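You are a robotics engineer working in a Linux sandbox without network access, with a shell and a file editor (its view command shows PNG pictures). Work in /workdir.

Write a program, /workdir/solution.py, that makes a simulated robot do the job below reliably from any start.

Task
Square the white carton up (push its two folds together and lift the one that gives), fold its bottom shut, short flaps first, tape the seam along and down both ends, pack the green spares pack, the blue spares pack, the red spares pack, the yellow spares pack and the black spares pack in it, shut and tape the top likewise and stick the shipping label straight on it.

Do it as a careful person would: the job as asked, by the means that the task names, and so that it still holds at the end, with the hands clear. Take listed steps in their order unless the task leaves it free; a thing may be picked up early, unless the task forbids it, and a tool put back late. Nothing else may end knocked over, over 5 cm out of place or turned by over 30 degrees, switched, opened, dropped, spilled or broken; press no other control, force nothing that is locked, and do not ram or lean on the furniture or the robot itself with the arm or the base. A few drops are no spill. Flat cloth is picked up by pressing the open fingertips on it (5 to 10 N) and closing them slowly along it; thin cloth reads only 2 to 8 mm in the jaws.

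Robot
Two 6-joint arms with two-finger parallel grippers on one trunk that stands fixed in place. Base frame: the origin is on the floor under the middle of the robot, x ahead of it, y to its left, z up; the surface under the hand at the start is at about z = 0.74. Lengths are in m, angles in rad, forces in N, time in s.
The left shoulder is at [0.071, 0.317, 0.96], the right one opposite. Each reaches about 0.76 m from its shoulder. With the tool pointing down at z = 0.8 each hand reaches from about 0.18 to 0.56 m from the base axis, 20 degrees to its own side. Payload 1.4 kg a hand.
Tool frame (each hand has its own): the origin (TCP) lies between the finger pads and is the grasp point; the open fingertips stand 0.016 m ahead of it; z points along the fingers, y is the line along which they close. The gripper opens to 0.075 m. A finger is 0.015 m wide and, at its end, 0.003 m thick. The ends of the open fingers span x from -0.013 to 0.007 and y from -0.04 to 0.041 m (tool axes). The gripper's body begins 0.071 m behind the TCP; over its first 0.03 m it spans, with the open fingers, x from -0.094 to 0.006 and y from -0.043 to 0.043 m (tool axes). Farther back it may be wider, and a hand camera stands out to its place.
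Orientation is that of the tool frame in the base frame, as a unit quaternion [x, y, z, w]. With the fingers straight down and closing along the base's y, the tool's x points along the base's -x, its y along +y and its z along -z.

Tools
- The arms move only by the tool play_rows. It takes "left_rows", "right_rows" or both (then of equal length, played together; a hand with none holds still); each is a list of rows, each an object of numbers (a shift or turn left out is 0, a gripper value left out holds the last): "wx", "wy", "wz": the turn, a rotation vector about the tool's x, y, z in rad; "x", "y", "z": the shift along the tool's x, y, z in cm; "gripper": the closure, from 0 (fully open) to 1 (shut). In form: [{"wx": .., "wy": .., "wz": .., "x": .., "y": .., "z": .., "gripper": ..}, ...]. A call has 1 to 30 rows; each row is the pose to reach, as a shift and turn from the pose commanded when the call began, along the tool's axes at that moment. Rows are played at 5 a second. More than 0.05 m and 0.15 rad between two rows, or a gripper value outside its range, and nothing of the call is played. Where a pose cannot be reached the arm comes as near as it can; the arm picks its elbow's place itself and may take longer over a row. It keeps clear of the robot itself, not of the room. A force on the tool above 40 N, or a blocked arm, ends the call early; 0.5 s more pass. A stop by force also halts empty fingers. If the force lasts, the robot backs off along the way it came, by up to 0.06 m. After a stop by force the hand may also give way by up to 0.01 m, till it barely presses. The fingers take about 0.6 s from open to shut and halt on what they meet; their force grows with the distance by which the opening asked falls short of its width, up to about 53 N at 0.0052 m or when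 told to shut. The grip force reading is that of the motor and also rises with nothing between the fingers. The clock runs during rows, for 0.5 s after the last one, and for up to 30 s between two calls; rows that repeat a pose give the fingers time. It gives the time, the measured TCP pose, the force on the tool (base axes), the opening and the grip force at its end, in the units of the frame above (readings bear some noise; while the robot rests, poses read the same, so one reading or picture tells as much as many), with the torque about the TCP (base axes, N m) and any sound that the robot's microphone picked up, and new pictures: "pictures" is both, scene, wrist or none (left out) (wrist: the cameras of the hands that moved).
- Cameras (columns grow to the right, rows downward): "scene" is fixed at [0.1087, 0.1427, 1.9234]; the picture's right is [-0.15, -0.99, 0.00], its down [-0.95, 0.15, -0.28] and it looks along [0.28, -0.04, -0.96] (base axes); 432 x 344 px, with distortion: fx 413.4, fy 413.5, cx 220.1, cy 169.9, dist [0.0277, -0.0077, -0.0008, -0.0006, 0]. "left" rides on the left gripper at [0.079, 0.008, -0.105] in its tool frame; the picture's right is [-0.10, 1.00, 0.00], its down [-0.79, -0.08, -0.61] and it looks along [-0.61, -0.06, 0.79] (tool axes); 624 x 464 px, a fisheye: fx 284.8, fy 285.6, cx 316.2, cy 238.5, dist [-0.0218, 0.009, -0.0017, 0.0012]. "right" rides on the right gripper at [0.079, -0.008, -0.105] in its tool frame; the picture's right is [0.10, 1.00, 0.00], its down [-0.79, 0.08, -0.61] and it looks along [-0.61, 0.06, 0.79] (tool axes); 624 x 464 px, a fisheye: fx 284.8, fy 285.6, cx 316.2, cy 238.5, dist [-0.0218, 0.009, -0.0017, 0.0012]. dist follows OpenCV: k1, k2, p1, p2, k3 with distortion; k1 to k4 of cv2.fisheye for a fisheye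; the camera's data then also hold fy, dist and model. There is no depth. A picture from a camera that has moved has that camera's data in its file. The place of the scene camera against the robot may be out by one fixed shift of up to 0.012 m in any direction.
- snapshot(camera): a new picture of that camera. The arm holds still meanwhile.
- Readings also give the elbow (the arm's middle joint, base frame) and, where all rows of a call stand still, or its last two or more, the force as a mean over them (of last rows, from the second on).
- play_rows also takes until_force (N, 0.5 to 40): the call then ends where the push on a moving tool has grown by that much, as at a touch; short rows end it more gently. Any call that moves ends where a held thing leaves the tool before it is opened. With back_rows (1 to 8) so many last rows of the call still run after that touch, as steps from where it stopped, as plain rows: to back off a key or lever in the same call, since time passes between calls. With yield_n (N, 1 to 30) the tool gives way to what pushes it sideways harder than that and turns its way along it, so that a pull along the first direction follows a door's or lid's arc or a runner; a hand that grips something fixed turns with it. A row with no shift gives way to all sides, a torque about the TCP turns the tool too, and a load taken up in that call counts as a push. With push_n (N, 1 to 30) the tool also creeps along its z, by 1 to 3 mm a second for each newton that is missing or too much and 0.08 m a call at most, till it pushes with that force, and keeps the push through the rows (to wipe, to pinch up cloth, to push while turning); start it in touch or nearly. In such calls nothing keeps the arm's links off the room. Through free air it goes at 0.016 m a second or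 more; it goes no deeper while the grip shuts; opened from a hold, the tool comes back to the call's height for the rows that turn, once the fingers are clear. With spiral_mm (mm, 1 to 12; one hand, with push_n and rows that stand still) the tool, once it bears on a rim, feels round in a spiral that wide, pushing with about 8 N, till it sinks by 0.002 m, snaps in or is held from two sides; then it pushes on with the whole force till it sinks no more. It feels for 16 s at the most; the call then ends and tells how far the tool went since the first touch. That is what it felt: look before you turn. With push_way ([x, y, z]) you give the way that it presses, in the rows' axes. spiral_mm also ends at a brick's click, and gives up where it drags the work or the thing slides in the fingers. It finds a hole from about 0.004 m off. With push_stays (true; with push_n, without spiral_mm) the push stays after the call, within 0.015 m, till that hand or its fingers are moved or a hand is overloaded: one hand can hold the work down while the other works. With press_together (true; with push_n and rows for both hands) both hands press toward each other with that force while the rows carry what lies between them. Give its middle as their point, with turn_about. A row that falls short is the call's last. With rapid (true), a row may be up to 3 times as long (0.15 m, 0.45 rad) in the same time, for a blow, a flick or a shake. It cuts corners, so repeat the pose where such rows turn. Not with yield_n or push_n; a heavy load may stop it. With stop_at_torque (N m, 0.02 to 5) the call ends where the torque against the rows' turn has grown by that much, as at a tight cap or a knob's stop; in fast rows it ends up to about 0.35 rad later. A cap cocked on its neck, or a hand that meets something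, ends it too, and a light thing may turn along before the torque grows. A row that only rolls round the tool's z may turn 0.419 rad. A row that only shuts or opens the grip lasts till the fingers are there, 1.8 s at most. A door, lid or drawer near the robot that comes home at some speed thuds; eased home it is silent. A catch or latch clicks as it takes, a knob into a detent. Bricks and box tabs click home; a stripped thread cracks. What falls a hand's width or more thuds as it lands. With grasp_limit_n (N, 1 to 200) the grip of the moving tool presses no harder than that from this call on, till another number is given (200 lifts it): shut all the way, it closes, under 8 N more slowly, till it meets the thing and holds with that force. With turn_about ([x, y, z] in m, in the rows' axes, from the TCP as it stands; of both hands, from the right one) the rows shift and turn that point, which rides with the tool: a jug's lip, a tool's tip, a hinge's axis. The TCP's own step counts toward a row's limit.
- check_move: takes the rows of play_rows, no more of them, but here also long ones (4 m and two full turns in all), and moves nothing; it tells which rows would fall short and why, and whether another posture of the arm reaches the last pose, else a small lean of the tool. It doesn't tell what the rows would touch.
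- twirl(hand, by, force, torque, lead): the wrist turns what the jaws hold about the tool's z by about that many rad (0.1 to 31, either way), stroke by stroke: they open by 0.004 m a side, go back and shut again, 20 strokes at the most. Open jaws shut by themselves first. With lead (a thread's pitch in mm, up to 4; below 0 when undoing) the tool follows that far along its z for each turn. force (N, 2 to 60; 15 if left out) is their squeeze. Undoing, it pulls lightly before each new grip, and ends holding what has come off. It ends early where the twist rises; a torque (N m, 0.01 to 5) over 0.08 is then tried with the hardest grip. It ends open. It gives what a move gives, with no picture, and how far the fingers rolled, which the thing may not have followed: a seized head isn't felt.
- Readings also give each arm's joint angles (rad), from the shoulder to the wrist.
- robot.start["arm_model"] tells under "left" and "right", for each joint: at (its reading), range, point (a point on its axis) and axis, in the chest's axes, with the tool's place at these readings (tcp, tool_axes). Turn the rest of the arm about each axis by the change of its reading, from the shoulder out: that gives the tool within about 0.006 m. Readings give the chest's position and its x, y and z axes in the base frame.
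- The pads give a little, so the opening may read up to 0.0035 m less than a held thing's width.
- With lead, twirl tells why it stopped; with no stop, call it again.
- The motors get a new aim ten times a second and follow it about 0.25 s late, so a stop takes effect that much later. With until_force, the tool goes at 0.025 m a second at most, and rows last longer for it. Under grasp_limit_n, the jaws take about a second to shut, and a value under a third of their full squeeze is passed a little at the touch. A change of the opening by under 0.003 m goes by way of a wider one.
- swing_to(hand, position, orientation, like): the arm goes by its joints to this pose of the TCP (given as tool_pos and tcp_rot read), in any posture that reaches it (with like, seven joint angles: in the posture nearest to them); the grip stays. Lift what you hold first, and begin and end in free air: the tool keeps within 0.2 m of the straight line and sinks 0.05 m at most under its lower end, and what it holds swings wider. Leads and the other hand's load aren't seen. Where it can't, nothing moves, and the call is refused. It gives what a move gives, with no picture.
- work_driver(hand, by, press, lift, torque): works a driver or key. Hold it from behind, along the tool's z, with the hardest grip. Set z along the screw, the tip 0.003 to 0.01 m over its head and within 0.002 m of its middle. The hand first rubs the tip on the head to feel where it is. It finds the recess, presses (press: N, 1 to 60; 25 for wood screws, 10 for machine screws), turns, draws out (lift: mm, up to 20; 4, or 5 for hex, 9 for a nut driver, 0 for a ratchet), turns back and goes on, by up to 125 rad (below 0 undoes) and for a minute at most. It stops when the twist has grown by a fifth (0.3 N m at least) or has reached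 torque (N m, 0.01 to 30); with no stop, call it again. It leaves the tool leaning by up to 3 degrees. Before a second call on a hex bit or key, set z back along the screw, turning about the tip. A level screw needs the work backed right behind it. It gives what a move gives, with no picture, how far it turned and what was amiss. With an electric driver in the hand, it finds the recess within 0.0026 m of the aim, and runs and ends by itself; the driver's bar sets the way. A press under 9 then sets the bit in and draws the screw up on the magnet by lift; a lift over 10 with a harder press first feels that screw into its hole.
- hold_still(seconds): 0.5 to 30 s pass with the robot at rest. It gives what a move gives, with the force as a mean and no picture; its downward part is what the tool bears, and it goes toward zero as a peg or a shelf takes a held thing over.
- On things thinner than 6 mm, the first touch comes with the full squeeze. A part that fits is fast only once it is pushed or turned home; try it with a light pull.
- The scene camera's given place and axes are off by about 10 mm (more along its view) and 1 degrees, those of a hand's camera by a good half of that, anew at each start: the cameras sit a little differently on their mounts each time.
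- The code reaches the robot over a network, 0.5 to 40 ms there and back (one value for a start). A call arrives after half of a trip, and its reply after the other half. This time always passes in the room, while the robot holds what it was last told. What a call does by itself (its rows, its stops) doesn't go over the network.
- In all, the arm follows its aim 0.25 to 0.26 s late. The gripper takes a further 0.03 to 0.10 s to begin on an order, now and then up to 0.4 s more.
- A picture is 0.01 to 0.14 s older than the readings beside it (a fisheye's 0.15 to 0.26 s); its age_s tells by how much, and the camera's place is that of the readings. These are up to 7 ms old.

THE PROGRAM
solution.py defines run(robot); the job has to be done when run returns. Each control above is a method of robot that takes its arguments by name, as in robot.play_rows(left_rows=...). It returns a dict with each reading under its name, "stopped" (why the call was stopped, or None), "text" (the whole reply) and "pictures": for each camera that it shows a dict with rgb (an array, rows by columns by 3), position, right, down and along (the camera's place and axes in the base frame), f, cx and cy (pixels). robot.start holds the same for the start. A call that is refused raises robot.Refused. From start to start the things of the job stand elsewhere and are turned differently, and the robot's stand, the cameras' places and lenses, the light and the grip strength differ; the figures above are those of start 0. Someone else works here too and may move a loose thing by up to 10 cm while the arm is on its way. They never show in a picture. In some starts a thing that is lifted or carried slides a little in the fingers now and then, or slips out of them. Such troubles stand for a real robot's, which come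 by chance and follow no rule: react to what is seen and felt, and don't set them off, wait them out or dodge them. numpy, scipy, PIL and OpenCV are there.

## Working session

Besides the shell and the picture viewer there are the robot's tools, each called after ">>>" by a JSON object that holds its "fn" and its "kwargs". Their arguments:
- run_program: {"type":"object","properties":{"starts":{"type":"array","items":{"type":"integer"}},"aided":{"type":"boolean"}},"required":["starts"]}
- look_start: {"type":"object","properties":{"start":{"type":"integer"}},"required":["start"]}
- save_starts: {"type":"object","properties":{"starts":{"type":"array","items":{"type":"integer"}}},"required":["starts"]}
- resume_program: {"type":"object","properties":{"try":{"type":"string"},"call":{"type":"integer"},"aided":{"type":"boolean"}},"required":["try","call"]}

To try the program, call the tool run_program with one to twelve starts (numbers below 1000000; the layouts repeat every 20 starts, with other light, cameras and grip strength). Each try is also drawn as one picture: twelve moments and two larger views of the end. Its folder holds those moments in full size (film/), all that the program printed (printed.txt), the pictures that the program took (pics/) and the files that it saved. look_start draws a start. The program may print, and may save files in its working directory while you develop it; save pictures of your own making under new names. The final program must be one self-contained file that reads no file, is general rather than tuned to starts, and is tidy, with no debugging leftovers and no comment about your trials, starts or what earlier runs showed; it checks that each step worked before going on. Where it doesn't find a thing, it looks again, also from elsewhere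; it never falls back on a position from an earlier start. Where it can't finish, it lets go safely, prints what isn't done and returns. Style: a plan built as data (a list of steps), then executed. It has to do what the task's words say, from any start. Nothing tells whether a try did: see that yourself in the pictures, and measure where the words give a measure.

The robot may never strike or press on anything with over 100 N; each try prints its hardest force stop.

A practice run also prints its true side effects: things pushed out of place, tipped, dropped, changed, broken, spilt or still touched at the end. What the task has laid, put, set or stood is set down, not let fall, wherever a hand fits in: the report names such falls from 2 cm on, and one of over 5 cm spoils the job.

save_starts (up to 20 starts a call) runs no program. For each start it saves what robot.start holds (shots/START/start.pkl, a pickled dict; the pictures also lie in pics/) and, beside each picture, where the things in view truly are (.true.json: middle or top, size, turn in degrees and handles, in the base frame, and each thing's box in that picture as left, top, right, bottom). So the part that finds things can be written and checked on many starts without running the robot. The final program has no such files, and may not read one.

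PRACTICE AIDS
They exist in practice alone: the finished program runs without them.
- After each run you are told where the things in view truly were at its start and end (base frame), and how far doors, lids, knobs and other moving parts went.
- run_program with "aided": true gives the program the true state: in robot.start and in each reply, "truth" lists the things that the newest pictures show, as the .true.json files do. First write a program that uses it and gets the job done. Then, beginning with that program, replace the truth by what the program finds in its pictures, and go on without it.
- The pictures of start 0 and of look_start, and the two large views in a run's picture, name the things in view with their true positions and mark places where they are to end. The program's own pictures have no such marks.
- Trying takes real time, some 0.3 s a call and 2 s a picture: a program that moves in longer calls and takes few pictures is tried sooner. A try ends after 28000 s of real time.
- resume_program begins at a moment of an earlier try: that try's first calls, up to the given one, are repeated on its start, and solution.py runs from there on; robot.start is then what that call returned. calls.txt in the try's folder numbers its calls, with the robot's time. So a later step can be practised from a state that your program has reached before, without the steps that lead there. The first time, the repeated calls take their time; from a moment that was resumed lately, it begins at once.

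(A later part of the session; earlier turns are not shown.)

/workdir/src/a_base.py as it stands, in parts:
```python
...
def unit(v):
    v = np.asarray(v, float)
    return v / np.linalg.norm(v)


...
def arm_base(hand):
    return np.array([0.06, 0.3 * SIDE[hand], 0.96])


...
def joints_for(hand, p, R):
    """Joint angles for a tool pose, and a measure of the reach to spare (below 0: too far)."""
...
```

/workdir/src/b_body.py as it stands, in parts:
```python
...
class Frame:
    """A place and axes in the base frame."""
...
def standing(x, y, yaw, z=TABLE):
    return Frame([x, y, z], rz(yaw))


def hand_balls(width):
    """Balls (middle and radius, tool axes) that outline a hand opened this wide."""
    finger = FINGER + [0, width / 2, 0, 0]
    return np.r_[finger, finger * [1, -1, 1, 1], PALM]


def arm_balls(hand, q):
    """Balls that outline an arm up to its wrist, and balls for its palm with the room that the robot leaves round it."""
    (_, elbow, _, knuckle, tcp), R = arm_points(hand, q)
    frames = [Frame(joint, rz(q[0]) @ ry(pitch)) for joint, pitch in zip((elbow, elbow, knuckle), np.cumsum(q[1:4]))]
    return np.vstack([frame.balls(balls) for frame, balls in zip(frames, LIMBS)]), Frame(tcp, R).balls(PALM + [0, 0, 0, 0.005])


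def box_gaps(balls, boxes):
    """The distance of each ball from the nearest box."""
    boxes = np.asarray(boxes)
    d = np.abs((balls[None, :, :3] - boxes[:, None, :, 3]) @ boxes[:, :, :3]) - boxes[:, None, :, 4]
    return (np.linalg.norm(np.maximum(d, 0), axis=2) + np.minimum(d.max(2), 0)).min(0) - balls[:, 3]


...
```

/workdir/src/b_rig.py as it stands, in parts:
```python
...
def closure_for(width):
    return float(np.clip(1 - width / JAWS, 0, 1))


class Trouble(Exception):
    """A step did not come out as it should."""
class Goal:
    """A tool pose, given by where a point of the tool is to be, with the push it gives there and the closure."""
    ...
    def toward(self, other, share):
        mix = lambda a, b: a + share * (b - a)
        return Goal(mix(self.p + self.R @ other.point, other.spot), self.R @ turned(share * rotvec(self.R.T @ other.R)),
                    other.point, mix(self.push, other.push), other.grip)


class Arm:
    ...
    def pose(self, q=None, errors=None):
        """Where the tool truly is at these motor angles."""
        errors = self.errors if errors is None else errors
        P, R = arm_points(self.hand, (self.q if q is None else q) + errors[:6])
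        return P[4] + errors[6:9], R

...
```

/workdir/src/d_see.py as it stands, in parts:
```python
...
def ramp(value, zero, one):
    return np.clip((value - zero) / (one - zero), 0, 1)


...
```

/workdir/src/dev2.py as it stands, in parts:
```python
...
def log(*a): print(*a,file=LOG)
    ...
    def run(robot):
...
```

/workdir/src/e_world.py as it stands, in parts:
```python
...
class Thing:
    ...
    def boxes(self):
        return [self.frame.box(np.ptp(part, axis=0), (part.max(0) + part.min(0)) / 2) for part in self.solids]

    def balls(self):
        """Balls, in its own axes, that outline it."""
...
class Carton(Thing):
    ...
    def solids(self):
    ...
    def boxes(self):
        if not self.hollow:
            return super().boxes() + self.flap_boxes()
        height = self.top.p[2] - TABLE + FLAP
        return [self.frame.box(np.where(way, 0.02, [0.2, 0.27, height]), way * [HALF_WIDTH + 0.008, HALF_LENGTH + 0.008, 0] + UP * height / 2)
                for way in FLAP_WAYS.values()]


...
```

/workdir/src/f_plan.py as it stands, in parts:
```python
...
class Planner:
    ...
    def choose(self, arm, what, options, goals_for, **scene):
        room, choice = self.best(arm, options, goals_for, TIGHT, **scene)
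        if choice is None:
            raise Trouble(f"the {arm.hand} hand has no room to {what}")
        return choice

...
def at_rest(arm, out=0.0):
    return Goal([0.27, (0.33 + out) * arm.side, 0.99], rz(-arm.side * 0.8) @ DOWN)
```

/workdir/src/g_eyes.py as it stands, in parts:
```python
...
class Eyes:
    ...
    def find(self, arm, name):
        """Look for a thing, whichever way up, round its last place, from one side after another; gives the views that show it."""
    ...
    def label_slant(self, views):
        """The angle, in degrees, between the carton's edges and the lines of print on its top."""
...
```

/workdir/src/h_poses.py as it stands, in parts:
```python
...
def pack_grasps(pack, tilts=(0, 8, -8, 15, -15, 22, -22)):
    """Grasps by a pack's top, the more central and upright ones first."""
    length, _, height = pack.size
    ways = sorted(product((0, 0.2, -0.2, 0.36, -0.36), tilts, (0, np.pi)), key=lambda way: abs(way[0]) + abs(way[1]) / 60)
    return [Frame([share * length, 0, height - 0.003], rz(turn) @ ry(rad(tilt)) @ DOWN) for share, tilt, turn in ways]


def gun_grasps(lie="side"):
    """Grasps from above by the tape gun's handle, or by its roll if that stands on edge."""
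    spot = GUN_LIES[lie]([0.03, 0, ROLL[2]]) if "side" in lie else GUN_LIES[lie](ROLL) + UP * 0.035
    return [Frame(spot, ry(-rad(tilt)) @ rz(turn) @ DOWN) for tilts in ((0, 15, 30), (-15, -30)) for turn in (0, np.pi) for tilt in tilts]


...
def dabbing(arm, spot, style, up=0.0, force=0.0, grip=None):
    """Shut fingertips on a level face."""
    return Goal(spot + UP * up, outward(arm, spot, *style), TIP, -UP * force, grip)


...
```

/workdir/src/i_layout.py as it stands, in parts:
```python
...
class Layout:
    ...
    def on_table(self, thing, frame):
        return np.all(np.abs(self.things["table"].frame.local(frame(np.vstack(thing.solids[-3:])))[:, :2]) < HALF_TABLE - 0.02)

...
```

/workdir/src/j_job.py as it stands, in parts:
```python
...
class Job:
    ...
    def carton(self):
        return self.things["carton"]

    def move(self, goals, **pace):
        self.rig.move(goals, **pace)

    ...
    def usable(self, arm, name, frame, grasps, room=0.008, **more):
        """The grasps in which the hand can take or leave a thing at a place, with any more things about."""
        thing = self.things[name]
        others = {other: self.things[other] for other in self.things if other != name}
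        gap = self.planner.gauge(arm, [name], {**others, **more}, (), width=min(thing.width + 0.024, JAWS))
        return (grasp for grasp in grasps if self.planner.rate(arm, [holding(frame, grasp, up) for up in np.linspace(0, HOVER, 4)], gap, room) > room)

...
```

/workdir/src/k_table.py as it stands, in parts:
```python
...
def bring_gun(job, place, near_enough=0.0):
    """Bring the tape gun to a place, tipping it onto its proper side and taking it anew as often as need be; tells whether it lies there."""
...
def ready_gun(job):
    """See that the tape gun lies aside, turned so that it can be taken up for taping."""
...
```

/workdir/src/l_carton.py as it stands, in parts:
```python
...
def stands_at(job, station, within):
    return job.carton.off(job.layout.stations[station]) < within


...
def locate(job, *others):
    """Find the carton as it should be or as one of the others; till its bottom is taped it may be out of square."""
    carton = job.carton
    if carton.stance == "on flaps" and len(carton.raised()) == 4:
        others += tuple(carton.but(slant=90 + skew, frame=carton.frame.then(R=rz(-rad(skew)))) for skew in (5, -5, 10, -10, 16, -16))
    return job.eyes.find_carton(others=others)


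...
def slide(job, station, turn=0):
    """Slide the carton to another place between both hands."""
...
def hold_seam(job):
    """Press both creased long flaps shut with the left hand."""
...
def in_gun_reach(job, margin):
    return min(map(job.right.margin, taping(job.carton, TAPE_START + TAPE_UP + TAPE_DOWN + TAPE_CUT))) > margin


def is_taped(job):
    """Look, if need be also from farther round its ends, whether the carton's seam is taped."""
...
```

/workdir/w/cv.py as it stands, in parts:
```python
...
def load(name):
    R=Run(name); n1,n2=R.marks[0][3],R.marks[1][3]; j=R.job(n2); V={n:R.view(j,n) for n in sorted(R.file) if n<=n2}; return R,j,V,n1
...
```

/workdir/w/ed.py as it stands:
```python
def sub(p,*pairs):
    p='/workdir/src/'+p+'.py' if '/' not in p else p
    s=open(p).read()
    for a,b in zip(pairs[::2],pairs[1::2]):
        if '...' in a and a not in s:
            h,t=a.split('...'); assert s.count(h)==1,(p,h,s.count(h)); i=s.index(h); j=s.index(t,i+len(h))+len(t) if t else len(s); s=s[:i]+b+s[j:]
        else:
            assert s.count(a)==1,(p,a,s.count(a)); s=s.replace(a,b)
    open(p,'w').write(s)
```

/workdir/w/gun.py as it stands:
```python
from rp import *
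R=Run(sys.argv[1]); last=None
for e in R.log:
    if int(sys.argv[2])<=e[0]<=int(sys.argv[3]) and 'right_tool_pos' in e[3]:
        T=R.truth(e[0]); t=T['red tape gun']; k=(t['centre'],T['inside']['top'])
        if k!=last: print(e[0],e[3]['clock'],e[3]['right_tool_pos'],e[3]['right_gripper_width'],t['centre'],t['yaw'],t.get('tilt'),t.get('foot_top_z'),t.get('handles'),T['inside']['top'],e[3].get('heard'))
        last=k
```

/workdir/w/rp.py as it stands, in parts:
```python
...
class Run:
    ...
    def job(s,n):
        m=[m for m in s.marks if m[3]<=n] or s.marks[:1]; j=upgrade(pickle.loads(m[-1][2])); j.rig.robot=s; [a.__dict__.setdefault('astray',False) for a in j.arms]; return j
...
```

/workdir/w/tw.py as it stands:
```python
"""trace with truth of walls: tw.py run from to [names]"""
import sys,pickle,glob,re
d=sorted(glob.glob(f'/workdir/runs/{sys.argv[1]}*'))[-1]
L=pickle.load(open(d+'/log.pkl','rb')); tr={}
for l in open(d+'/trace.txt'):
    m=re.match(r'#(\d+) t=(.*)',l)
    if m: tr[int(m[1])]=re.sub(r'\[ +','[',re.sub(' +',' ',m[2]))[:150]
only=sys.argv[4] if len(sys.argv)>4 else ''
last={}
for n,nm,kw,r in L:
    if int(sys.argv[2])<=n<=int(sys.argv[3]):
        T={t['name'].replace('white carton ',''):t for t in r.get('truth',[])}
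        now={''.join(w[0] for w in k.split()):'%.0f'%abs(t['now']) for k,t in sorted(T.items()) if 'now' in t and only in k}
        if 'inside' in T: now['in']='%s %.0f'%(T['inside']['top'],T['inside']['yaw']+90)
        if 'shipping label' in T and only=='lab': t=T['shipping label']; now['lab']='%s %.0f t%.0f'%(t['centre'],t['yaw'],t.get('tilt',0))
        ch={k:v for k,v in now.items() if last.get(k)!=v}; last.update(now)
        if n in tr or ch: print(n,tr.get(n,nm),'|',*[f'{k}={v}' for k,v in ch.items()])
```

```bash
cd /workdir/w; cat > e1.py <<'E'
from ed import sub
sub('l_carton','level + 0.007 * ramp(slant, 40, 65)','level + 0.013 * ramp(slant, 40, 70)',
'''def tape_seam(job, station):
    """Run the tape gun up the right end, along the seam and down the left end, while the left hand holds the carton."""
    left, right = job.arms
    if job.retrying:
        job.carton.flaps.update(far=SPRUNG, near=SPRUNG)
        locate(job)
        ready = bring_gun(job, job.gun_place, 0.15)
        if not (stands_at(job, station, 0.025) and in_gun_reach(job, 0.04)):
            slide(job, station, 4)
        if not (ready or bring_gun(job, job.gun_place)):
            ready_gun(job)
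        if is_taped(job):
            job.carton.flaps.update(far=90, near=90)
            return
        hold_seam(job)
    job.eyes''','''def run_gun(job, station):
    """Run the tape gun up the right end, along the seam and down the left end, while the left hand holds the carton."""
    left, right = job.arms
    job.eyes''','''    job.put(right)
    if not is_taped(job):
        raise Trouble("the tape does not cover the seam and both ends")
''','''    job.put(right)


def tape_seam(job, station):
    """See that the seam gets taped; on a second try, first bring the gun and the carton back to their places."""
    if job.retrying:
        locate(job)
        ready = bring_gun(job, job.gun_place, 0.15)
        if not (stands_at(job, station, 0.025) and in_gun_reach(job, 0.04)):
            slide(job, station, 4)
        if not (ready or bring_gun(job, job.gun_place)):
            ready_gun(job)
        if is_taped(job):
            job.carton.flaps.update(far=90, near=90)
            return
        hold_seam(job)
    try:
        run_gun(job, station)
        if not is_taped(job):
            raise Trouble("the tape does not cover the seam and both ends")
    except Trouble:
        job.carton.flaps.update(far=SPRUNG, near=SPRUNG)
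        raise
''')
sub('j_job','''            self.move({arm: Goal(*arm.pose(), grip=1 if len(arm.burden) else closure_for(arm.width + 0.008)) for arm in touching}, rest=2)
''','''            self.move({arm: self.eased(arm) for arm in touching}, speed=0.05, rest=2)
''','''    def way_out(self, arm):
''','''    def eased(self, arm):
        """The hand where it is, without its push and a little more open; straight up from there if it bears down hard."""
        return Goal(*arm.pose()).but(UP * 0.045 * (arm.goal.push[2] < -15), grip=1 if len(arm.burden) else closure_for(arm.width + 0.008))

    def way_out(self, arm):
''')
sub('m_label','''    job.eyes.label_slant(locate(job))


def press''','''    job.eyes.label_slant(locate(job))
    del job.things["feeder"].solids[1:]


def press''')
E
python e1.py; cat sol_dev.py; cat exp_drop.py | head -30; cp sol_dev.py ../solution.py; python -c "
import sys; sys.path.insert(0,'/workdir/src'); import dev2"
```

```text
import sys; sys.path.insert(0,'/workdir/src')
from dev2 import *
run=runner(attempts=6)
import sys; sys.path.insert(0,'/workdir/src')
from dev2 import *
DROPS=[(0.24,-0.04,-16),(-0.19,-0.03,10),(0.26,0.0,-40),(-0.2,0.03,20)]
def before(S,job):
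    left,right=job.arms
    def tell(w):
        t=S.T['red tape gun']; g=job.things.get('gun')
        print(S.n,w,t['centre'],t['yaw'],t.get('tilt'),t['handles'][0],'|',g and (g.lie,g.frame.p[:2].round(3),round(np.degrees(g.frame.yaw))))
    f0=Eyes.find
    def find(e,a,n):
        try: return f0(e,a,n)
        finally: tell('found '+a.hand)
    Eyes.find=find
    for d in DROPS:
        job.take(right,"gun",taping_grasp(job.carton.stance))
        job.go({right:taping(job.carton,[(*d,0,0)])[0]},speed=0.16)
        with suppress(Trouble): job.rig.grip(0.5,right)
        with suppress(Trouble): job.rig.grip(1,right)
        print('DROP',d)
        for k in range(3):
            try:
                recover(job); locate(job)
                ready = bring_gun(job, job.gun_place, 0.15)
                if not (stands_at(job, 'bottom', 0.025) and in_gun_reach(job)): slide(job,'bottom')
                if ready or bring_gun(job,job.gun_place): break
            except Trouble as e: print('T',S.n,e)
        else: return
        tell('done')
run=runner(until=0,before=before)
```

>>> {"fn": "resume_program", "kwargs": {"try": "111_start122", "call": 642, "aided": true}}

```text
start 122: the program ran to its end; ended at 1469 s after 58 calls; force stops 1, the hardest at 40 N; side effects: ship gun is still touched; picture: runs/112_start122/film.png
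truly, at the start (base frame, m): white carton middle [0.315, 0.277, 0.742], turned -70.0 degrees; spares pack middle [0.421, 0.562, 0.76], turned -155.0 degrees; white carton inside top [0.274, 0.261, 0.828], turned -70.0 degrees; spares pack middle [0.294, 0.673, 0.756], turned 10.0 degrees; spares pack middle [0.522, 0.347, 0.753], turned 129.0 degrees; spares pack middle [0.214, 0.456, 0.755], turned 88.0 degrees; spares pack middle [0.564, 0.203, 0.752], turned -30.0 degrees; shipping label middle [0.352, -0.317, 0.815], turned -89.0 degrees; white carton back bottom flap middle [0.287, 0.085, 0.752], turned to 0.0 degrees (shut 90.0, open 0.0); white carton back wall middle [0.375, 0.118, 0.752], turned to 178.0 degrees (shut 90.0, open 0.0); red tape gun middle [0.363, -0.156, 0.769], turned 2.0 degrees; white carton back top flap middle [0.463, 0.15, 0.752], turned to 0.0 degrees (shut 90.0, open 0.0); white carton front bottom flap middle [0.228, 0.244, 0.742], turned to 0.0 degrees (shut 90.0, open 0.0); white carton left bottom flap middle [0.219, 0.278, 0.749], turned to 0.0 degrees (shut 90.0, open 0.0); white carton left wall middle [0.303, 0.31, 0.749], turned to 2.0 degrees (shut 90.0, open 0.0); white carton front top flap middle [0.403, 0.31, 0.742], turned to 0.0 degrees (shut 90.0, open 0.0)
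truly, at the end (base frame, m): white carton middle [0.57, 0.083, 0.792], turned -91.0 degrees; spares pack middle [0.521, 0.126, 0.767], turned 92.0 degrees; white carton inside top [0.483, 0.084, 0.748], turned -91.0 degrees; spares pack middle [0.52, 0.031, 0.763], turned -91.0 degrees; spares pack middle [0.46, 0.033, 0.76], turned -91.0 degrees; spares pack middle [0.46, 0.103, 0.761], turned -90.0 degrees; spares pack middle [0.461, 0.091, 0.787], turned 90.0 degrees; shipping label middle [0.441, 0.079, 0.845], turned 0.0 degrees; red tape gun middle [0.273, -0.26, 0.772], turned 97.0 degrees; label feeder middle [0.378, -0.316, 0.777], turned -89.0 degrees; white carton left top flap middle [0.486, 0.161, 0.839], turned to 89.9 degrees (shut 90.0, open 0.0); white carton left wall middle [0.485, 0.204, 0.792], turned to 88.3 degrees (shut 90.0, open 0.0); white carton right wall middle [0.481, -0.04, 0.792], turned to 88.3 degrees (shut 90.0, open 0.0); white carton back top flap middle [0.439, 0.08, 0.843], turned to 90.2 degrees (shut 90.0, open 0.0); white carton back wall middle [0.396, 0.081, 0.792], turned to 91.7 degrees (shut 90.0, open 0.0); white carton right top flap middle [0.48, 0.003, 0.839], turned to 89.9 degrees (shut 90.0, open 0.0)
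truly, parts that move: white carton back bottom flap turns from 90 (shut) to 0 (open) degrees: 0 at the start, 0 to 90.3 on the way, 90 at the end; white carton back wall turns from 90 (shut) to 0 (open) degrees: 178 at the start, 45.5 to 178 on the way, 91.7 at the end; white carton back top flap turns from 90 (shut) to 0 (open) degrees: 0 at the start, -0.2 to 90.3 on the way, 90.2 at the end; white carton front bottom flap turns from 90 (shut) to 0 (open) degrees: 0 at the start, 0 to 90.3 on the way, 90 at the end; white carton left bottom flap turns from 90 (shut) to 0 (open) degrees: 0 at the start, -0.6 to 133.5 on the way, 89.7 at the end; white carton left wall turns from 90 (shut) to 0 (open) degrees: 2 at the start, 2 to 134.5 on the way, 88.3 at the end; white carton front top flap turns from 90 (shut) to 0 (open) degrees: 0 at the start, -4.1 to 90.3 on the way, 90.1 at the end; white carton left top flap turns from 90 (shut) to 0 (open) degrees: 0 at the start, -0.9 to 126.2 on the way, 89.9 at the end
TROUBLE 649 25 the move was stopped: stopped in row 13 (right hand): the arm was blocked (arm near the robot's body); the commanded pose is now the measured one
TROUBLE 660 25 the gun was not where it had been
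TROUBLE 667 25 the move was stopped: the arm would meet the robot's body
TROUBLE 678 25 the move was stopped: stopped in row 5 (right hand): the force on the tool passed its limit at 40 N (the readings are from after the stop); the commanded pose is now the measured one
TROUBLE 689 25 the move was stopped: the arm would meet the robot's body

 ['return_gun:283', 'bring_gun:123', 'draw_near:95', 'move:24', 'move:170', 'play:17', 'play:188', 'note:134'] Trouble("the move was stopped: the arm would meet the robot's body")
t 1468.8 real 121
```

```bash
cd /workdir/w; python tw.py 112_start122 660 700 zzz | cut -c1-170; python gun.py 112_start122 660 700 | cut -c1-110; cat ../src/a_base.py | sed -n 15,105p; cat > t1.py <<'E'
import pickle
for n,nm,kw,r in pickle.load(open('/workdir/runs/112_start122/log.pkl','rb')):
    if n in (649,667,678,689): print(n,r['right_tool_pos'],r['right_joint angles'],r['right_elbow'],r['text'][r['text'].find('chest axes'):][70:500])
E
python t1.py
```

```text
660 snapshot | in=[0.483, 0.084, 0.748] -1
661 1379 rest:36 R e[1 -3 1] F[-2 0 -1] w75.0 m0.17  |
662 1382 draw_near:80 R e[0 -1 -2] F[0 0 2] w75.0 m0.48  |
666 1392 draw_near:94 R e[-3 -1 -2] F[1 0 2] w0.0 m0.32  |
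667 1394 draw_near:95 R e[0 0 0] F[2 6 12] w0.0 m0.17  |
669 1396 let_go:130 R e[5 1 4] F[-1 0 7] w7.9 m0.17  |
670 1399 let_go:131 R e[2 -2 1] F[1 1 -1] w8.0 m0.40  |
672 1403 rest:36 L e[-1 -1 -1] F[1 -1 0] w45.2 m0.15 R e[0 0 0] F[-2 -1 -2] w8.0 m0.17  |
673 1406 draw_near:80 R e[0 -2 -1] F[0 2 0] w75.0 m0.49  |
677 1417 draw_near:94 R e[-1 -2 2] F[2 0 -1] w0.0 m0.30  |
678 1418 draw_near:95 R e[0 0 0] F[-1 0 -1] w0.0 m0.25 stopped in row 5 (right hand): the force on the tool passed its limit at 40 N (the readings are fro |
680 1420 let_go:130 R e[0 0 1] F[0 1 -2] w8.0 m0.25  |
681 1422 let_go:131 R e[1 -1 0] F[0 0 -2] w8.0 m0.47  |
683 1427 rest:36 L e[2 0 0] F[1 1 0] w45.2 m0.15 R e[1 0 -1] F[-2 -1 -2] w8.0 m0.17  |
684 1430 draw_near:80 R e[1 0 -2] F[0 -1 2] w74.6 m0.39  |
688 1443 draw_near:94 R e[-1 0 -1] F[0 0 1] w0.0 m0.23  |
689 1445 draw_near:95 R e[0 0 0] F[1 -3 16] w0.0 m0.15  |
691 1446 let_go:130 R e[9 2 6] F[-3 -2 8] w7.8 m0.15  |
692 1449 let_go:131 R e[3 0 1] F[0 2 -2] w8.0 m0.36  |
694 1453 rest:36 L e[0 0 -1] F[-1 1 -1] w45.2 m0.15 R e[-1 1 -1] F[-2 0 -2] w8.0 m0.17  |
695 1457 draw_near:80 R e[-1 -1 -1] F[0 1 1] w75.0 m0.40  |
699 1466 draw_near:94 R e[-3 -2 -1] F[2 0 0] w0.0 m0.35  |
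700 1469 draw_near:95 R e[0 0 0] F[3 4 8] w0.0 m0.16  |
Q_HIGH = np.array([2.5, 2.05, 3.05, 1.53, 1.53, 2.05])
rad = np.radians


def unit(v):
    v = np.asarray(v, float)
    return v / np.linalg.norm(v)


def rx(a):
    c, s = np.cos(a), np.sin(a)
    return np.array([[1, 0, 0], [0, c, -s], [0, s, c]])


def ry(a):
    c, s = np.cos(a), np.sin(a)
    return np.array([[c, 0, s], [0, 1, 0], [-s, 0, c]])


def rz(a):
    c, s = np.cos(a), np.sin(a)
    return np.array([[c, -s, 0], [s, c, 0], [0, 0, 1]])


def turned(v):
    return cv2.Rodrigues(np.asarray(v, float))[0]


def rotvec(R):
    return Rot.from_matrix(R).as_rotvec()


def wrap(a, period=2 * np.pi):
    return (a + period / 2) % period - period / 2


def axes(z, x=None, y=None):
    """Tool axes from the way the fingers point and a rough x or y."""
    z = unit(z)
    if x is None:
        x = np.cross(y, z)
    x = unit(np.asarray(x, float) - z * np.dot(x, z))
    return np.c_[x, np.cross(z, x), z]


def arm_base(hand):
    return np.array([0.06, 0.3 * SIDE[hand], 0.96])


def arm_points(hand, q):
    """Shoulder, elbow, two wrist points and TCP, and the tool's axes."""
    turn = rz(q[0])
    shoulder = arm_base(hand) + turn[:, 0] * 0.02
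    elbow = shoulder + turn @ ry(q[1])[:, 2] * UPPER
    wrist = elbow + turn @ ry(q[1] + q[2] - FORE_BEND)[:, 2] * FORE
    R = turn @ ry(q[1] + q[2] + q[3])
    knuckle = wrist + R[:, 2] * WRIST
    R = R @ rx(q[4]) @ rz(q[5])
    return np.array([shoulder, elbow, wrist, knuckle, knuckle + R @ [CRANK, 0, HAND]]), R


def joints_for(hand, p, R):
    """Joint angles for a tool pose, and a measure of the reach to spare (below 0: too far)."""
    w = p - R @ [CRANK, 0, HAND] - arm_base(hand)
    yaw = np.arctan2(w[1], w[0])
    M = rz(-yaw) @ R
    pitch = np.arctan2(M[0, 2], M[2, 2]) % (2 * np.pi)
    if pitch > 1.75 * np.pi:
        pitch -= 2 * np.pi
    lean = -np.arcsin(np.clip(M[1, 2], -1, 1))
    roll = np.arctan2(M[1, 0], M[1, 1])
    r = np.hypot(w[0], w[1]) - 0.02 - WRIST * np.sin(pitch)
    h = w[2] - WRIST * np.cos(pitch)
    c = (r * r + h * h - UPPER ** 2 - FORE ** 2) / (2 * UPPER * FORE)
    bend = np.arccos(np.clip(c, -1, 1))
    lift = np.arctan2(r, h) - np.arctan2(FORE * np.sin(bend), UPPER + FORE * np.cos(bend))
    q = np.array([yaw, lift, bend + FORE_BEND, pitch - lift - bend - FORE_BEND, lean, roll])
    return q, 1.2 * (0.985 - c)


def joint_torques(hand, q, point, force):
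    """What a force at a point of the tool (tool axes) amounts to at the joints."""
    P, R = arm_points(hand, q)
    across = rz(q[0])[:, 1]
    lines = [UP, across, across, across, R @ rz(-q[5])[:, 0], R[:, 2]]
    moments = np.cross(P[4] + R @ point - [arm_base(hand), P[0], P[1], P[2], P[3], P[3]], force)
    return np.einsum("ij,ij->i", lines, moments)


DOWN = axes(-UP, [-1, 0, 0])
TIP = np.array([0.0, 0.0, 0.016])
649 [0.1879, -0.1676, 0.9243] [1.541, -0.316, 0.0, 2.522, 1.012, 2.15, -1.091] [0.058, -0.3619, 1.2111] so far: 1
stopped in row 13 (right hand): the arm was blocked (arm near the robot's body); the commanded pose is now the measured one
667 [0.2421, -0.2341, 0.8106] [-0.002, -0.291, 0.0, 2.88, 0.283, 1.433, 1.471] [0.0042, -0.2999, 1.213] , 1.0]]
stops so far: 1
678 [0.2471, -0.2285, 0.8145] [0.045, -0.234, 0.0, 2.801, 0.356, 1.454, 1.497] [0.0192, -0.302, 1.217] so far: 2, the hardest at 40 N
stopped in row 5 (right hand): the force on the tool passed its limit at 40 N (the readings are from after the stop); the commanded pose is now the measured one
689 [0.2511, -0.222, 0.8085] [0.037, -0.251, 0.0, 2.901, 0.164, 1.403, 1.487] [0.0139, -0.3021, 1.2162] , 1.0]]
stops so far: 2, the hardest at 40 NTraceback (most recent call last):
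  File "/workdir/w/gun.py", line 5, in <module>
    T=R.truth(e[0]); t=T['red tape gun']; k=(t['centre'],T['inside']['top'])
  File "/workdir/w/rp.py", line 14, in truth
    return {**s.marks[0][4],**Spy(R).T}
              ~~~~~~~^^^
IndexError: list index out of range
```

View /workdir/runs/112_start122/film.png

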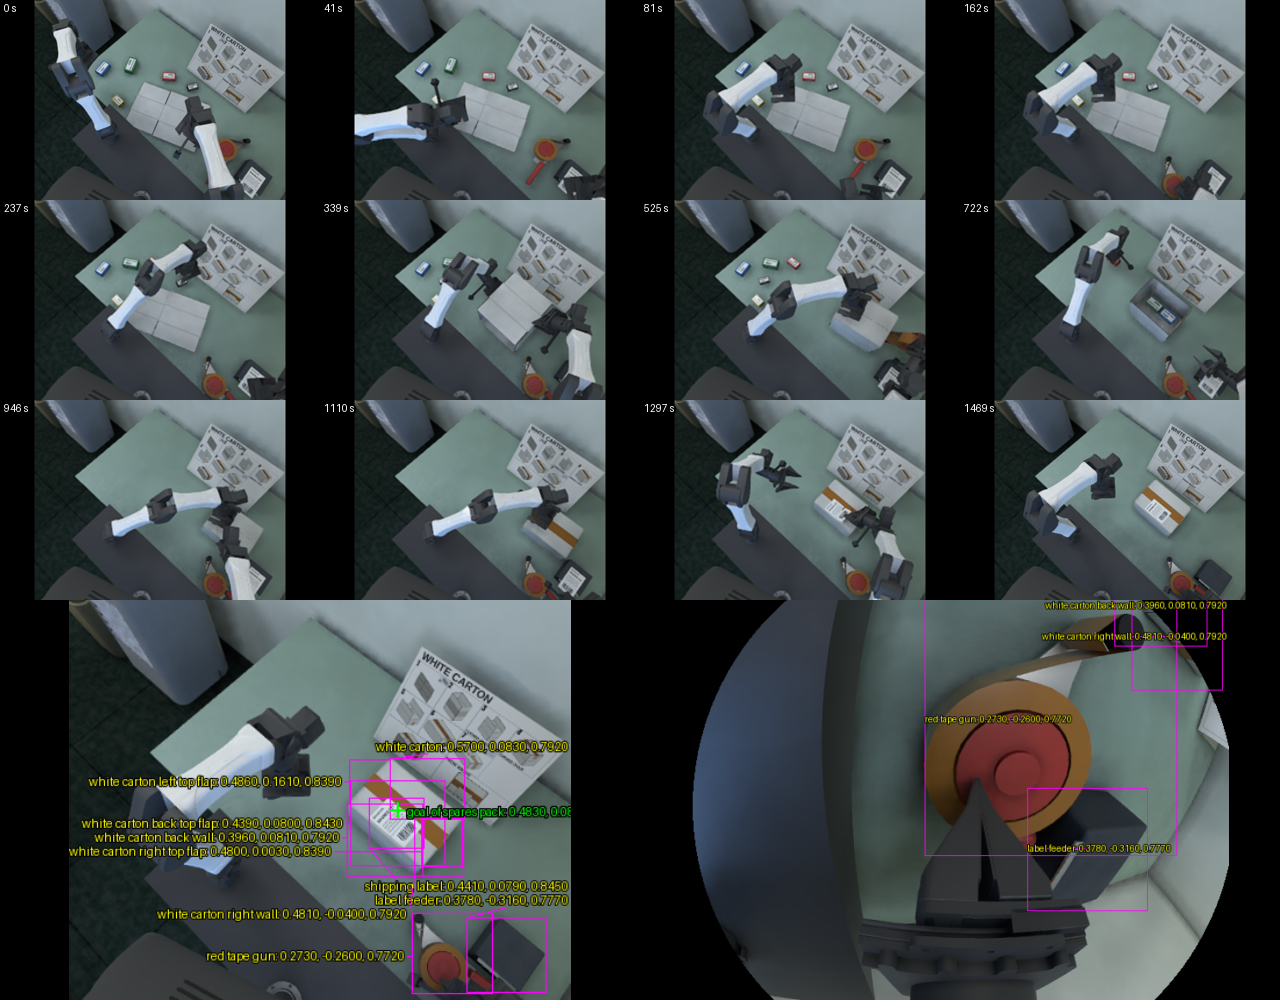

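```bash
cd /workdir/w; cat > e1.py <<'E'
from ed import sub
sub('k_table','''    frame, homeward = thing.frame, unit((arm_base(arm.hand) - thing.frame.p) * [1, 1, 0])
    grasps = pack_grasps(thing, FAR_TILTS) if name in PACKS else gun_grasps(thing.lie)
''','''    grasps, toward = (pack_grasps(thing, FAR_TILTS), arm_base(arm.hand)) if name in PACKS else (gun_grasps(thing.lie), [0.4, 0.18 * arm.side, 0])
    frame, homeward = thing.frame, unit((toward - thing.frame.p) * [1, 1, 0])
''','''slide a thing toward the robot (None''','''slide a thing into easier reach (None''','''the tape gun toward the robot under''','''the tape gun into easier reach under''',
'''key=tipping)
    else:
        spots = [frame([*GUN_LIES[thing.lie](ROLL)[:2], thing.height])]
    spot, style = job.planner.choose(arm, f"reach the {name}", product(spots, product(range(15, 46, 5), (0,), (0, 100, -100))),
                                     lambda spot, style: [dabbing(arm, spot + shift * k, style, up) for k in (0, 1) for up in (0, 0.03)],
                                     enough=0.01, touch=[name], width=0.015)
''','''key=tipping)
        options, enough = product(spots, product(range(15, 46, 5), (0,), (0, 100, -100))), 0.01
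    else:
        options, enough = product([frame([*GUN_LIES[thing.lie](ROLL)[:2], thing.height])], DAB_STYLES), ROOMY
    keys = lambda spot, style: [dabbing(arm, spot + shift * k, style, up) for k in (0, 1) for up in (0, 0.03)]
    spot, style = job.planner.choose(arm, f"reach the {name}", options, keys, enough=enough, touch=[name], width=0.015)
''')
sub('e_world','(0.027 if','(0.029 if')
E
python e1.py; sed -i 's/return {\*\*s.marks\[0\]\[4\],/return {**(s.marks[0][4] if s.marks else {}),/' rp.py
```

```text
(no output)
```

>>> {"fn": "resume_program", "kwargs": {"try": "111_start122", "call": 642, "aided": true}}

```text
start 122: the program ran to its end; ended at 1410 s after 34 calls; force stops 0; side effects: none; picture: runs/113_start122/film.png
truly, at the start (base frame, m): white carton middle [0.315, 0.277, 0.742], turned -70.0 degrees; spares pack middle [0.421, 0.562, 0.76], turned -155.0 degrees; white carton inside top [0.274, 0.261, 0.828], turned -70.0 degrees; spares pack middle [0.294, 0.673, 0.756], turned 10.0 degrees; spares pack middle [0.522, 0.347, 0.753], turned 129.0 degrees; spares pack middle [0.214, 0.456, 0.755], turned 88.0 degrees; spares pack middle [0.564, 0.203, 0.752], turned -30.0 degrees; shipping label middle [0.352, -0.317, 0.815], turned -89.0 degrees; white carton back bottom flap middle [0.287, 0.085, 0.752], turned to 0.0 degrees (shut 90.0, open 0.0); white carton back wall middle [0.375, 0.118, 0.752], turned to 178.0 degrees (shut 90.0, open 0.0); red tape gun middle [0.363, -0.156, 0.769], turned 2.0 degrees; white carton back top flap middle [0.463, 0.15, 0.752], turned to 0.0 degrees (shut 90.0, open 0.0); white carton front bottom flap middle [0.228, 0.244, 0.742], turned to 0.0 degrees (shut 90.0,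 open 0.0); white carton left bottom flap middle [0.219, 0.278, 0.749], turned to 0.0 degrees (shut 90.0, open 0.0); white carton left wall middle [0.303, 0.31, 0.749], turned to 2.0 degrees (shut 90.0, open 0.0); white carton front top flap middle [0.403, 0.31, 0.742], turned to 0.0 degrees (shut 90.0, open 0.0)
truly, at the end (base frame, m): white carton middle [0.57, 0.083, 0.792], turned -91.0 degrees; shipping label middle [0.441, 0.079, 0.845], turned 0.0 degrees; red tape gun middle [0.268, -0.242, 0.769], turned 103.0 degrees; label feeder middle [0.378, -0.316, 0.777], turned -89.0 degrees; white carton left top flap middle [0.486, 0.161, 0.839], turned to 89.9 degrees (shut 90.0, open 0.0); white carton left wall middle [0.485, 0.204, 0.792], turned to 88.3 degrees (shut 90.0, open 0.0); white carton right wall middle [0.481, -0.04, 0.792], turned to 88.3 degrees (shut 90.0, open 0.0); white carton back top flap middle [0.439, 0.08, 0.843], turned to 90.2 degrees (shut 90.0, open 0.0); white carton back wall middle [0.396, 0.081, 0.792], turned to 91.7 degrees (shut 90.0, open 0.0); white carton right top flap middle [0.48, 0.003, 0.839], turned to 89.9 degrees (shut 90.0, open 0.0); white carton front top flap middle [0.527, 0.083, 0.843], turned to 90.1 degrees (shut 90.0, open 0.0)
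truly, parts that move: white carton back bottom flap turns from 90 (shut) to 0 (open) degrees: 0 at the start, 0 to 0 on the way, 0 at the end; white carton back wall turns from 90 (shut) to 0 (open) degrees: 178 at the start, 91.7 to 178 on the way, 91.7 at the end; white carton back top flap turns from 90 (shut) to 0 (open) degrees: 0 at the start, 0 to 90.2 on the way, 90.2 at the end; white carton front bottom flap turns from 90 (shut) to 0 (open) degrees: 0 at the start, 0 to 0 on the way, 0 at the end; white carton left bottom flap turns from 90 (shut) to 0 (open) degrees: 0 at the start, 0 to 0 on the way, 0 at the end; white carton left wall turns from 90 (shut) to 0 (open) degrees: 2 at the start, 2 to 88.3 on the way, 88.3 at the end; white carton front top flap turns from 90 (shut) to 0 (open) degrees: 0 at the start, 0 to 90.1 on the way, 90.1 at the end; white carton right wall turns from 90 (shut) to 0 (open) degrees: 88.3 at the start, 88.3 to 88.3 on the way, 88.3 at the end
TROUBLE 649 25 the move was stopped: stopped in row 13 (right hand): the arm was blocked (arm near the robot's body); the commanded pose is now the measured one
TROUBLE 660 25 the gun was not where it had been
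TROUBLE 664 25 the tape gun is not back at its place
TROUBLE 668 25 the tape gun is not back at its place
TROUBLE 672 25 the tape gun is not back at its place

 ['return_gun:284'] Trouble('the tape gun is not back at its place')
t 1409.7 real 78
```

```bash
cd /workdir/w; cat > t1.py <<'E'
from rp import *
R=Run('111_start122'); j=R.job(642); g=j.things['gun']; g.frame=standing(0.306,-0.329,rad(103)); del j.things['feeder'].solids[1:]
for a in j.arms: a.goal=at_rest(a)
arm=j.right; others=[box for o in j.things if o!='gun' for box in j.things[o].boxes()]; frame=g.frame; balls=g.balls()
print(j.things['table'].frame.p, j.layout.on_table(g,frame))
for b in range(60,181,15):
    o=''
    for L in (0.025, 0.045, 0.07, 0.1, 0.14):
        end=Frame(frame.p+rz(rad(b))@X*L,frame.R)
        o+='  %3.0f %d %d'%(1000*min(box_gaps(frame.toward(end, s).balls(balls), others).min() for s in np.linspace(0.2, 1, 5)),j.layout.on_table(g,end),any(j.usable(arm,'gun',end,gun_grasps(),.02)))
    print(b,o)
E
python t1.py
```

```text
[0.497 0.147 0.74 ] True
60   -19 1 0  -29 1 0  -36 1 0  -36 1 1  -36 1 1
75   -13 1 0  -19 1 0  -25 1 1  -34 1 1  -29 1 1
90    -7 1 0   -7 1 0   -7 1 1   -8 1 1   -8 1 1
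105    -5 1 0   -4 1 0   -3 1 1   -2 0 1    0 0 1
120    -4 1 0   -2 0 0    0 0 1    3 0 1    7 0 1
135    -3 1 0   -0 0 1    3 0 1    7 0 1   13 0 0
150    -2 0 0    1 0 1    6 0 1   11 0 0   18 0 0
165    -2 0 0    2 0 1    7 0 1   13 0 0   20 0 0
180    -1 0 0    3 0 1    8 0 0   14 0 0   22 0 0
```

```bash
cd /workdir/w; cat > e1.py <<'E'
from ed import sub
sub('k_table','''
    def worth(shift):
        end = Frame(frame.p + shift, frame.R)
        gap = min(box_gaps(frame.toward(end, share).balls(balls), others).min() for share in np.linspace(0.2, 1, 5)) * job.layout.on_table(thing, end)
''','''    leeway = max(0.003 - box_gaps(frame.balls(balls), others).min(), 0)

    def worth(shift):
        end = Frame(frame.p + shift, frame.R)
        gaps = [box_gaps(frame.toward(end, share).balls(balls), others).min() for share in np.linspace(0.2, 1, 5)]
        gap = min(gaps) + leeway if job.layout.on_table(thing, end) else 0
''')
E
python e1.py
```

```text
(no output)
```

>>> {"fn": "resume_program", "kwargs": {"try": "111_start122", "call": 642, "aided": true}}

```text
start 122: the program ran to its end; ended at 1438 s after 54 calls; force stops 0; side effects: none; picture: runs/114_start122/film.png
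truly, at the start (base frame, m): white carton middle [0.315, 0.277, 0.742], turned -70.0 degrees; spares pack middle [0.421, 0.562, 0.76], turned -155.0 degrees; white carton inside top [0.274, 0.261, 0.828], turned -70.0 degrees; spares pack middle [0.294, 0.673, 0.756], turned 10.0 degrees; spares pack middle [0.522, 0.347, 0.753], turned 129.0 degrees; spares pack middle [0.214, 0.456, 0.755], turned 88.0 degrees; spares pack middle [0.564, 0.203, 0.752], turned -30.0 degrees; shipping label middle [0.352, -0.317, 0.815], turned -89.0 degrees; white carton back bottom flap middle [0.287, 0.085, 0.752], turned to 0.0 degrees (shut 90.0, open 0.0); white carton back wall middle [0.375, 0.118, 0.752], turned to 178.0 degrees (shut 90.0, open 0.0); red tape gun middle [0.363, -0.156, 0.769], turned 2.0 degrees; white carton back top flap middle [0.463, 0.15, 0.752], turned to 0.0 degrees (shut 90.0, open 0.0); white carton front bottom flap middle [0.228, 0.244, 0.742], turned to 0.0 degrees (shut 90.0, open 0.0); white carton left bottom flap middle [0.219, 0.278, 0.749], turned to 0.0 degrees (shut 90.0, open 0.0); white carton left wall middle [0.303, 0.31, 0.749], turned to 2.0 degrees (shut 90.0, open 0.0); white carton front top flap middle [0.403, 0.31, 0.742], turned to 0.0 degrees (shut 90.0, open 0.0)
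truly, at the end (base frame, m): white carton middle [0.57, 0.083, 0.792], turned -91.0 degrees; shipping label middle [0.441, 0.079, 0.845], turned 0.0 degrees; label feeder middle [0.378, -0.316, 0.777], turned -90.0 degrees; white carton left top flap middle [0.486, 0.161, 0.839], turned to 89.9 degrees (shut 90.0, open 0.0); red tape gun middle [0.384, -0.156, 0.769], turned 2.0 degrees; white carton left wall middle [0.485, 0.204, 0.792], turned to 88.3 degrees (shut 90.0, open 0.0); white carton back top flap middle [0.439, 0.08, 0.843], turned to 90.2 degrees (shut 90.0, open 0.0); white carton back wall middle [0.396, 0.081, 0.792], turned to 91.7 degrees (shut 90.0, open 0.0); white carton front top flap middle [0.527, 0.083, 0.843], turned to 90.1 degrees (shut 90.0, open 0.0); white carton right wall middle [0.481, -0.04, 0.792], turned to 88.3 degrees (shut 90.0, open 0.0); white carton right top flap middle [0.48, 0.003, 0.839], turned to 89.9 degrees (shut 90.0, open 0.0)
truly, parts that move: white carton back bottom flap turns from 90 (shut) to 0 (open) degrees: 0 at the start, 0 to 0 on the way, 0 at the end; white carton back wall turns from 90 (shut) to 0 (open) degrees: 178 at the start, 91.7 to 178 on the way, 91.7 at the end; white carton back top flap turns from 90 (shut) to 0 (open) degrees: 0 at the start, 0 to 90.2 on the way, 90.2 at the end; white carton front bottom flap turns from 90 (shut) to 0 (open) degrees: 0 at the start, 0 to 0 on the way, 0 at the end; white carton left bottom flap turns from 90 (shut) to 0 (open) degrees: 0 at the start, 0 to 0 on the way, 0 at the end; white carton left wall turns from 90 (shut) to 0 (open) degrees: 2 at the start, 2 to 88.3 on the way, 88.3 at the end; white carton front top flap turns from 90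 (shut) to 0 (open) degrees: 0 at the start, 0 to 90.1 on the way, 90.1 at the end; white carton right wall turns from 90 (shut) to 0 (open) degrees: 88.3 at the start, 88.3 to 88.3 on the way, 88.3 at the end
TROUBLE 649 25 the move was stopped: stopped in row 13 (right hand): the arm was blocked (arm near the robot's body); the commanded pose is now the measured one
TROUBLE 660 25 the gun was not where it had been
695 696 t 1437.5 real 114
```

```bash
cd /workdir/w; cat > t1.py <<'E'
from rp import *
import subprocess,re
hits=subprocess.run("grep -l 'was blocked' /workdir/runs/*/trace.txt",shell=True,capture_output=True,text=True).stdout.split()
for f in hits[-12:]:
    d=os.path.dirname(f); log=pickle.load(open(d+'/log.pkl','rb'))
    for n,nm,kw,r in log:
        if 'was blocked' in (r.get('stopped') or ''):
            h='right' if 'right hand' in r['stopped'] else 'left'
            p,M=np.array(r[h+'_tool_pos']),Rot.from_quat(r[h+'_tcp_rot']).as_matrix(); q=joints_for(h,p,M)[0]
            limbs,palm=arm_balls(h,q); b=np.r_[limbs,Frame(p,M).balls(hand_balls(r[h+'_gripper_width']))][2:]; g=box_gaps(b,TRUNK)
            print(d[-13:],n,r['stopped'][16:80],p,q,'gap %.3f'%g.min(),np.argmin(g)+2,b[np.argmin(g)],r[h+'_contact_force'])
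E
python t1.py
```

```text
s/092_start50 321 2 (right hand): the arm was blocked (hand on the other arm); the [0.414 0.252 0.966] [ 1.224  1.01   1.125 -0.279  0.755 -1.4  ] gap 0.099 4 [ 0.138 -0.077  1.103  0.048] [0.7, 3.8, -4.1]
s/094_start61 212  (right hand): the arm was blocked (hand on something outside);  [ 0.287 -0.268  0.769] [ 0.213  0.323  2.397  0.372  0.02  -0.293] gap 0.031 46 [ 0.204 -0.309  0.886  0.018] [-0.4, -3.6, 0.2]
s/094_start61 245  (right hand): the arm was blocked; the commanded pose is now th [ 0.291 -0.282  0.766] [ 0.127  0.351  2.377  0.371  0.016 -0.199] gap 0.028 46 [ 0.203 -0.309  0.882  0.018] [0.7, -3.3, -0.2]
s/094_start67 259  (left hand): the arm was blocked (hand on something outside); t [ 0.389 -0.055  0.951] [-0.904  0.544  1.293  0.844 -0.389 -0.638] gap 0.120 2 [0.114 0.232 1.074 0.037] [-1.3, 0.5, 6.4]
s/094_start67 392 2 (left hand): the arm was blocked (hand on something outside);  [ 0.394 -0.079  0.954] [-0.864  0.495  1.388  0.649 -0.183 -0.561] gap 0.122 2 [0.113 0.238 1.077 0.037] [1.8, -1.3, 7.9]
/111_start122 649 3 (right hand): the arm was blocked (arm near the robot's body); [ 0.188 -0.169  0.923] [ 1.545 -0.313  2.528  1.011  0.584 -1.087] gap 0.023 13 [ 0.056 -0.075  1.051  0.045] [-0.4, -0.7, -1.4]
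/112_start122 649 3 (right hand): the arm was blocked (arm near the robot's body); [ 0.188 -0.168  0.924] [ 1.541 -0.316  2.522  1.01   0.581 -1.091] gap 0.023 13 [ 0.057 -0.074  1.054  0.045] [-1.4, -0.9, -0.5]
/113_start122 649 3 (right hand): the arm was blocked (arm near the robot's body); [ 0.188 -0.166  0.925] [ 1.535 -0.318  2.515  1.011  0.574 -1.092] gap 0.024 13 [ 0.058 -0.073  1.056  0.045] [-0.8, 0.2, -0.9]
/114_start122 649 3 (right hand): the arm was blocked (arm near the robot's body); [ 0.188 -0.168  0.924] [ 1.54  -0.316  2.523  1.01   0.58  -1.095] gap 0.024 13 [ 0.057 -0.074  1.053  0.045] [-0.9, -0.2, -1.3]
```

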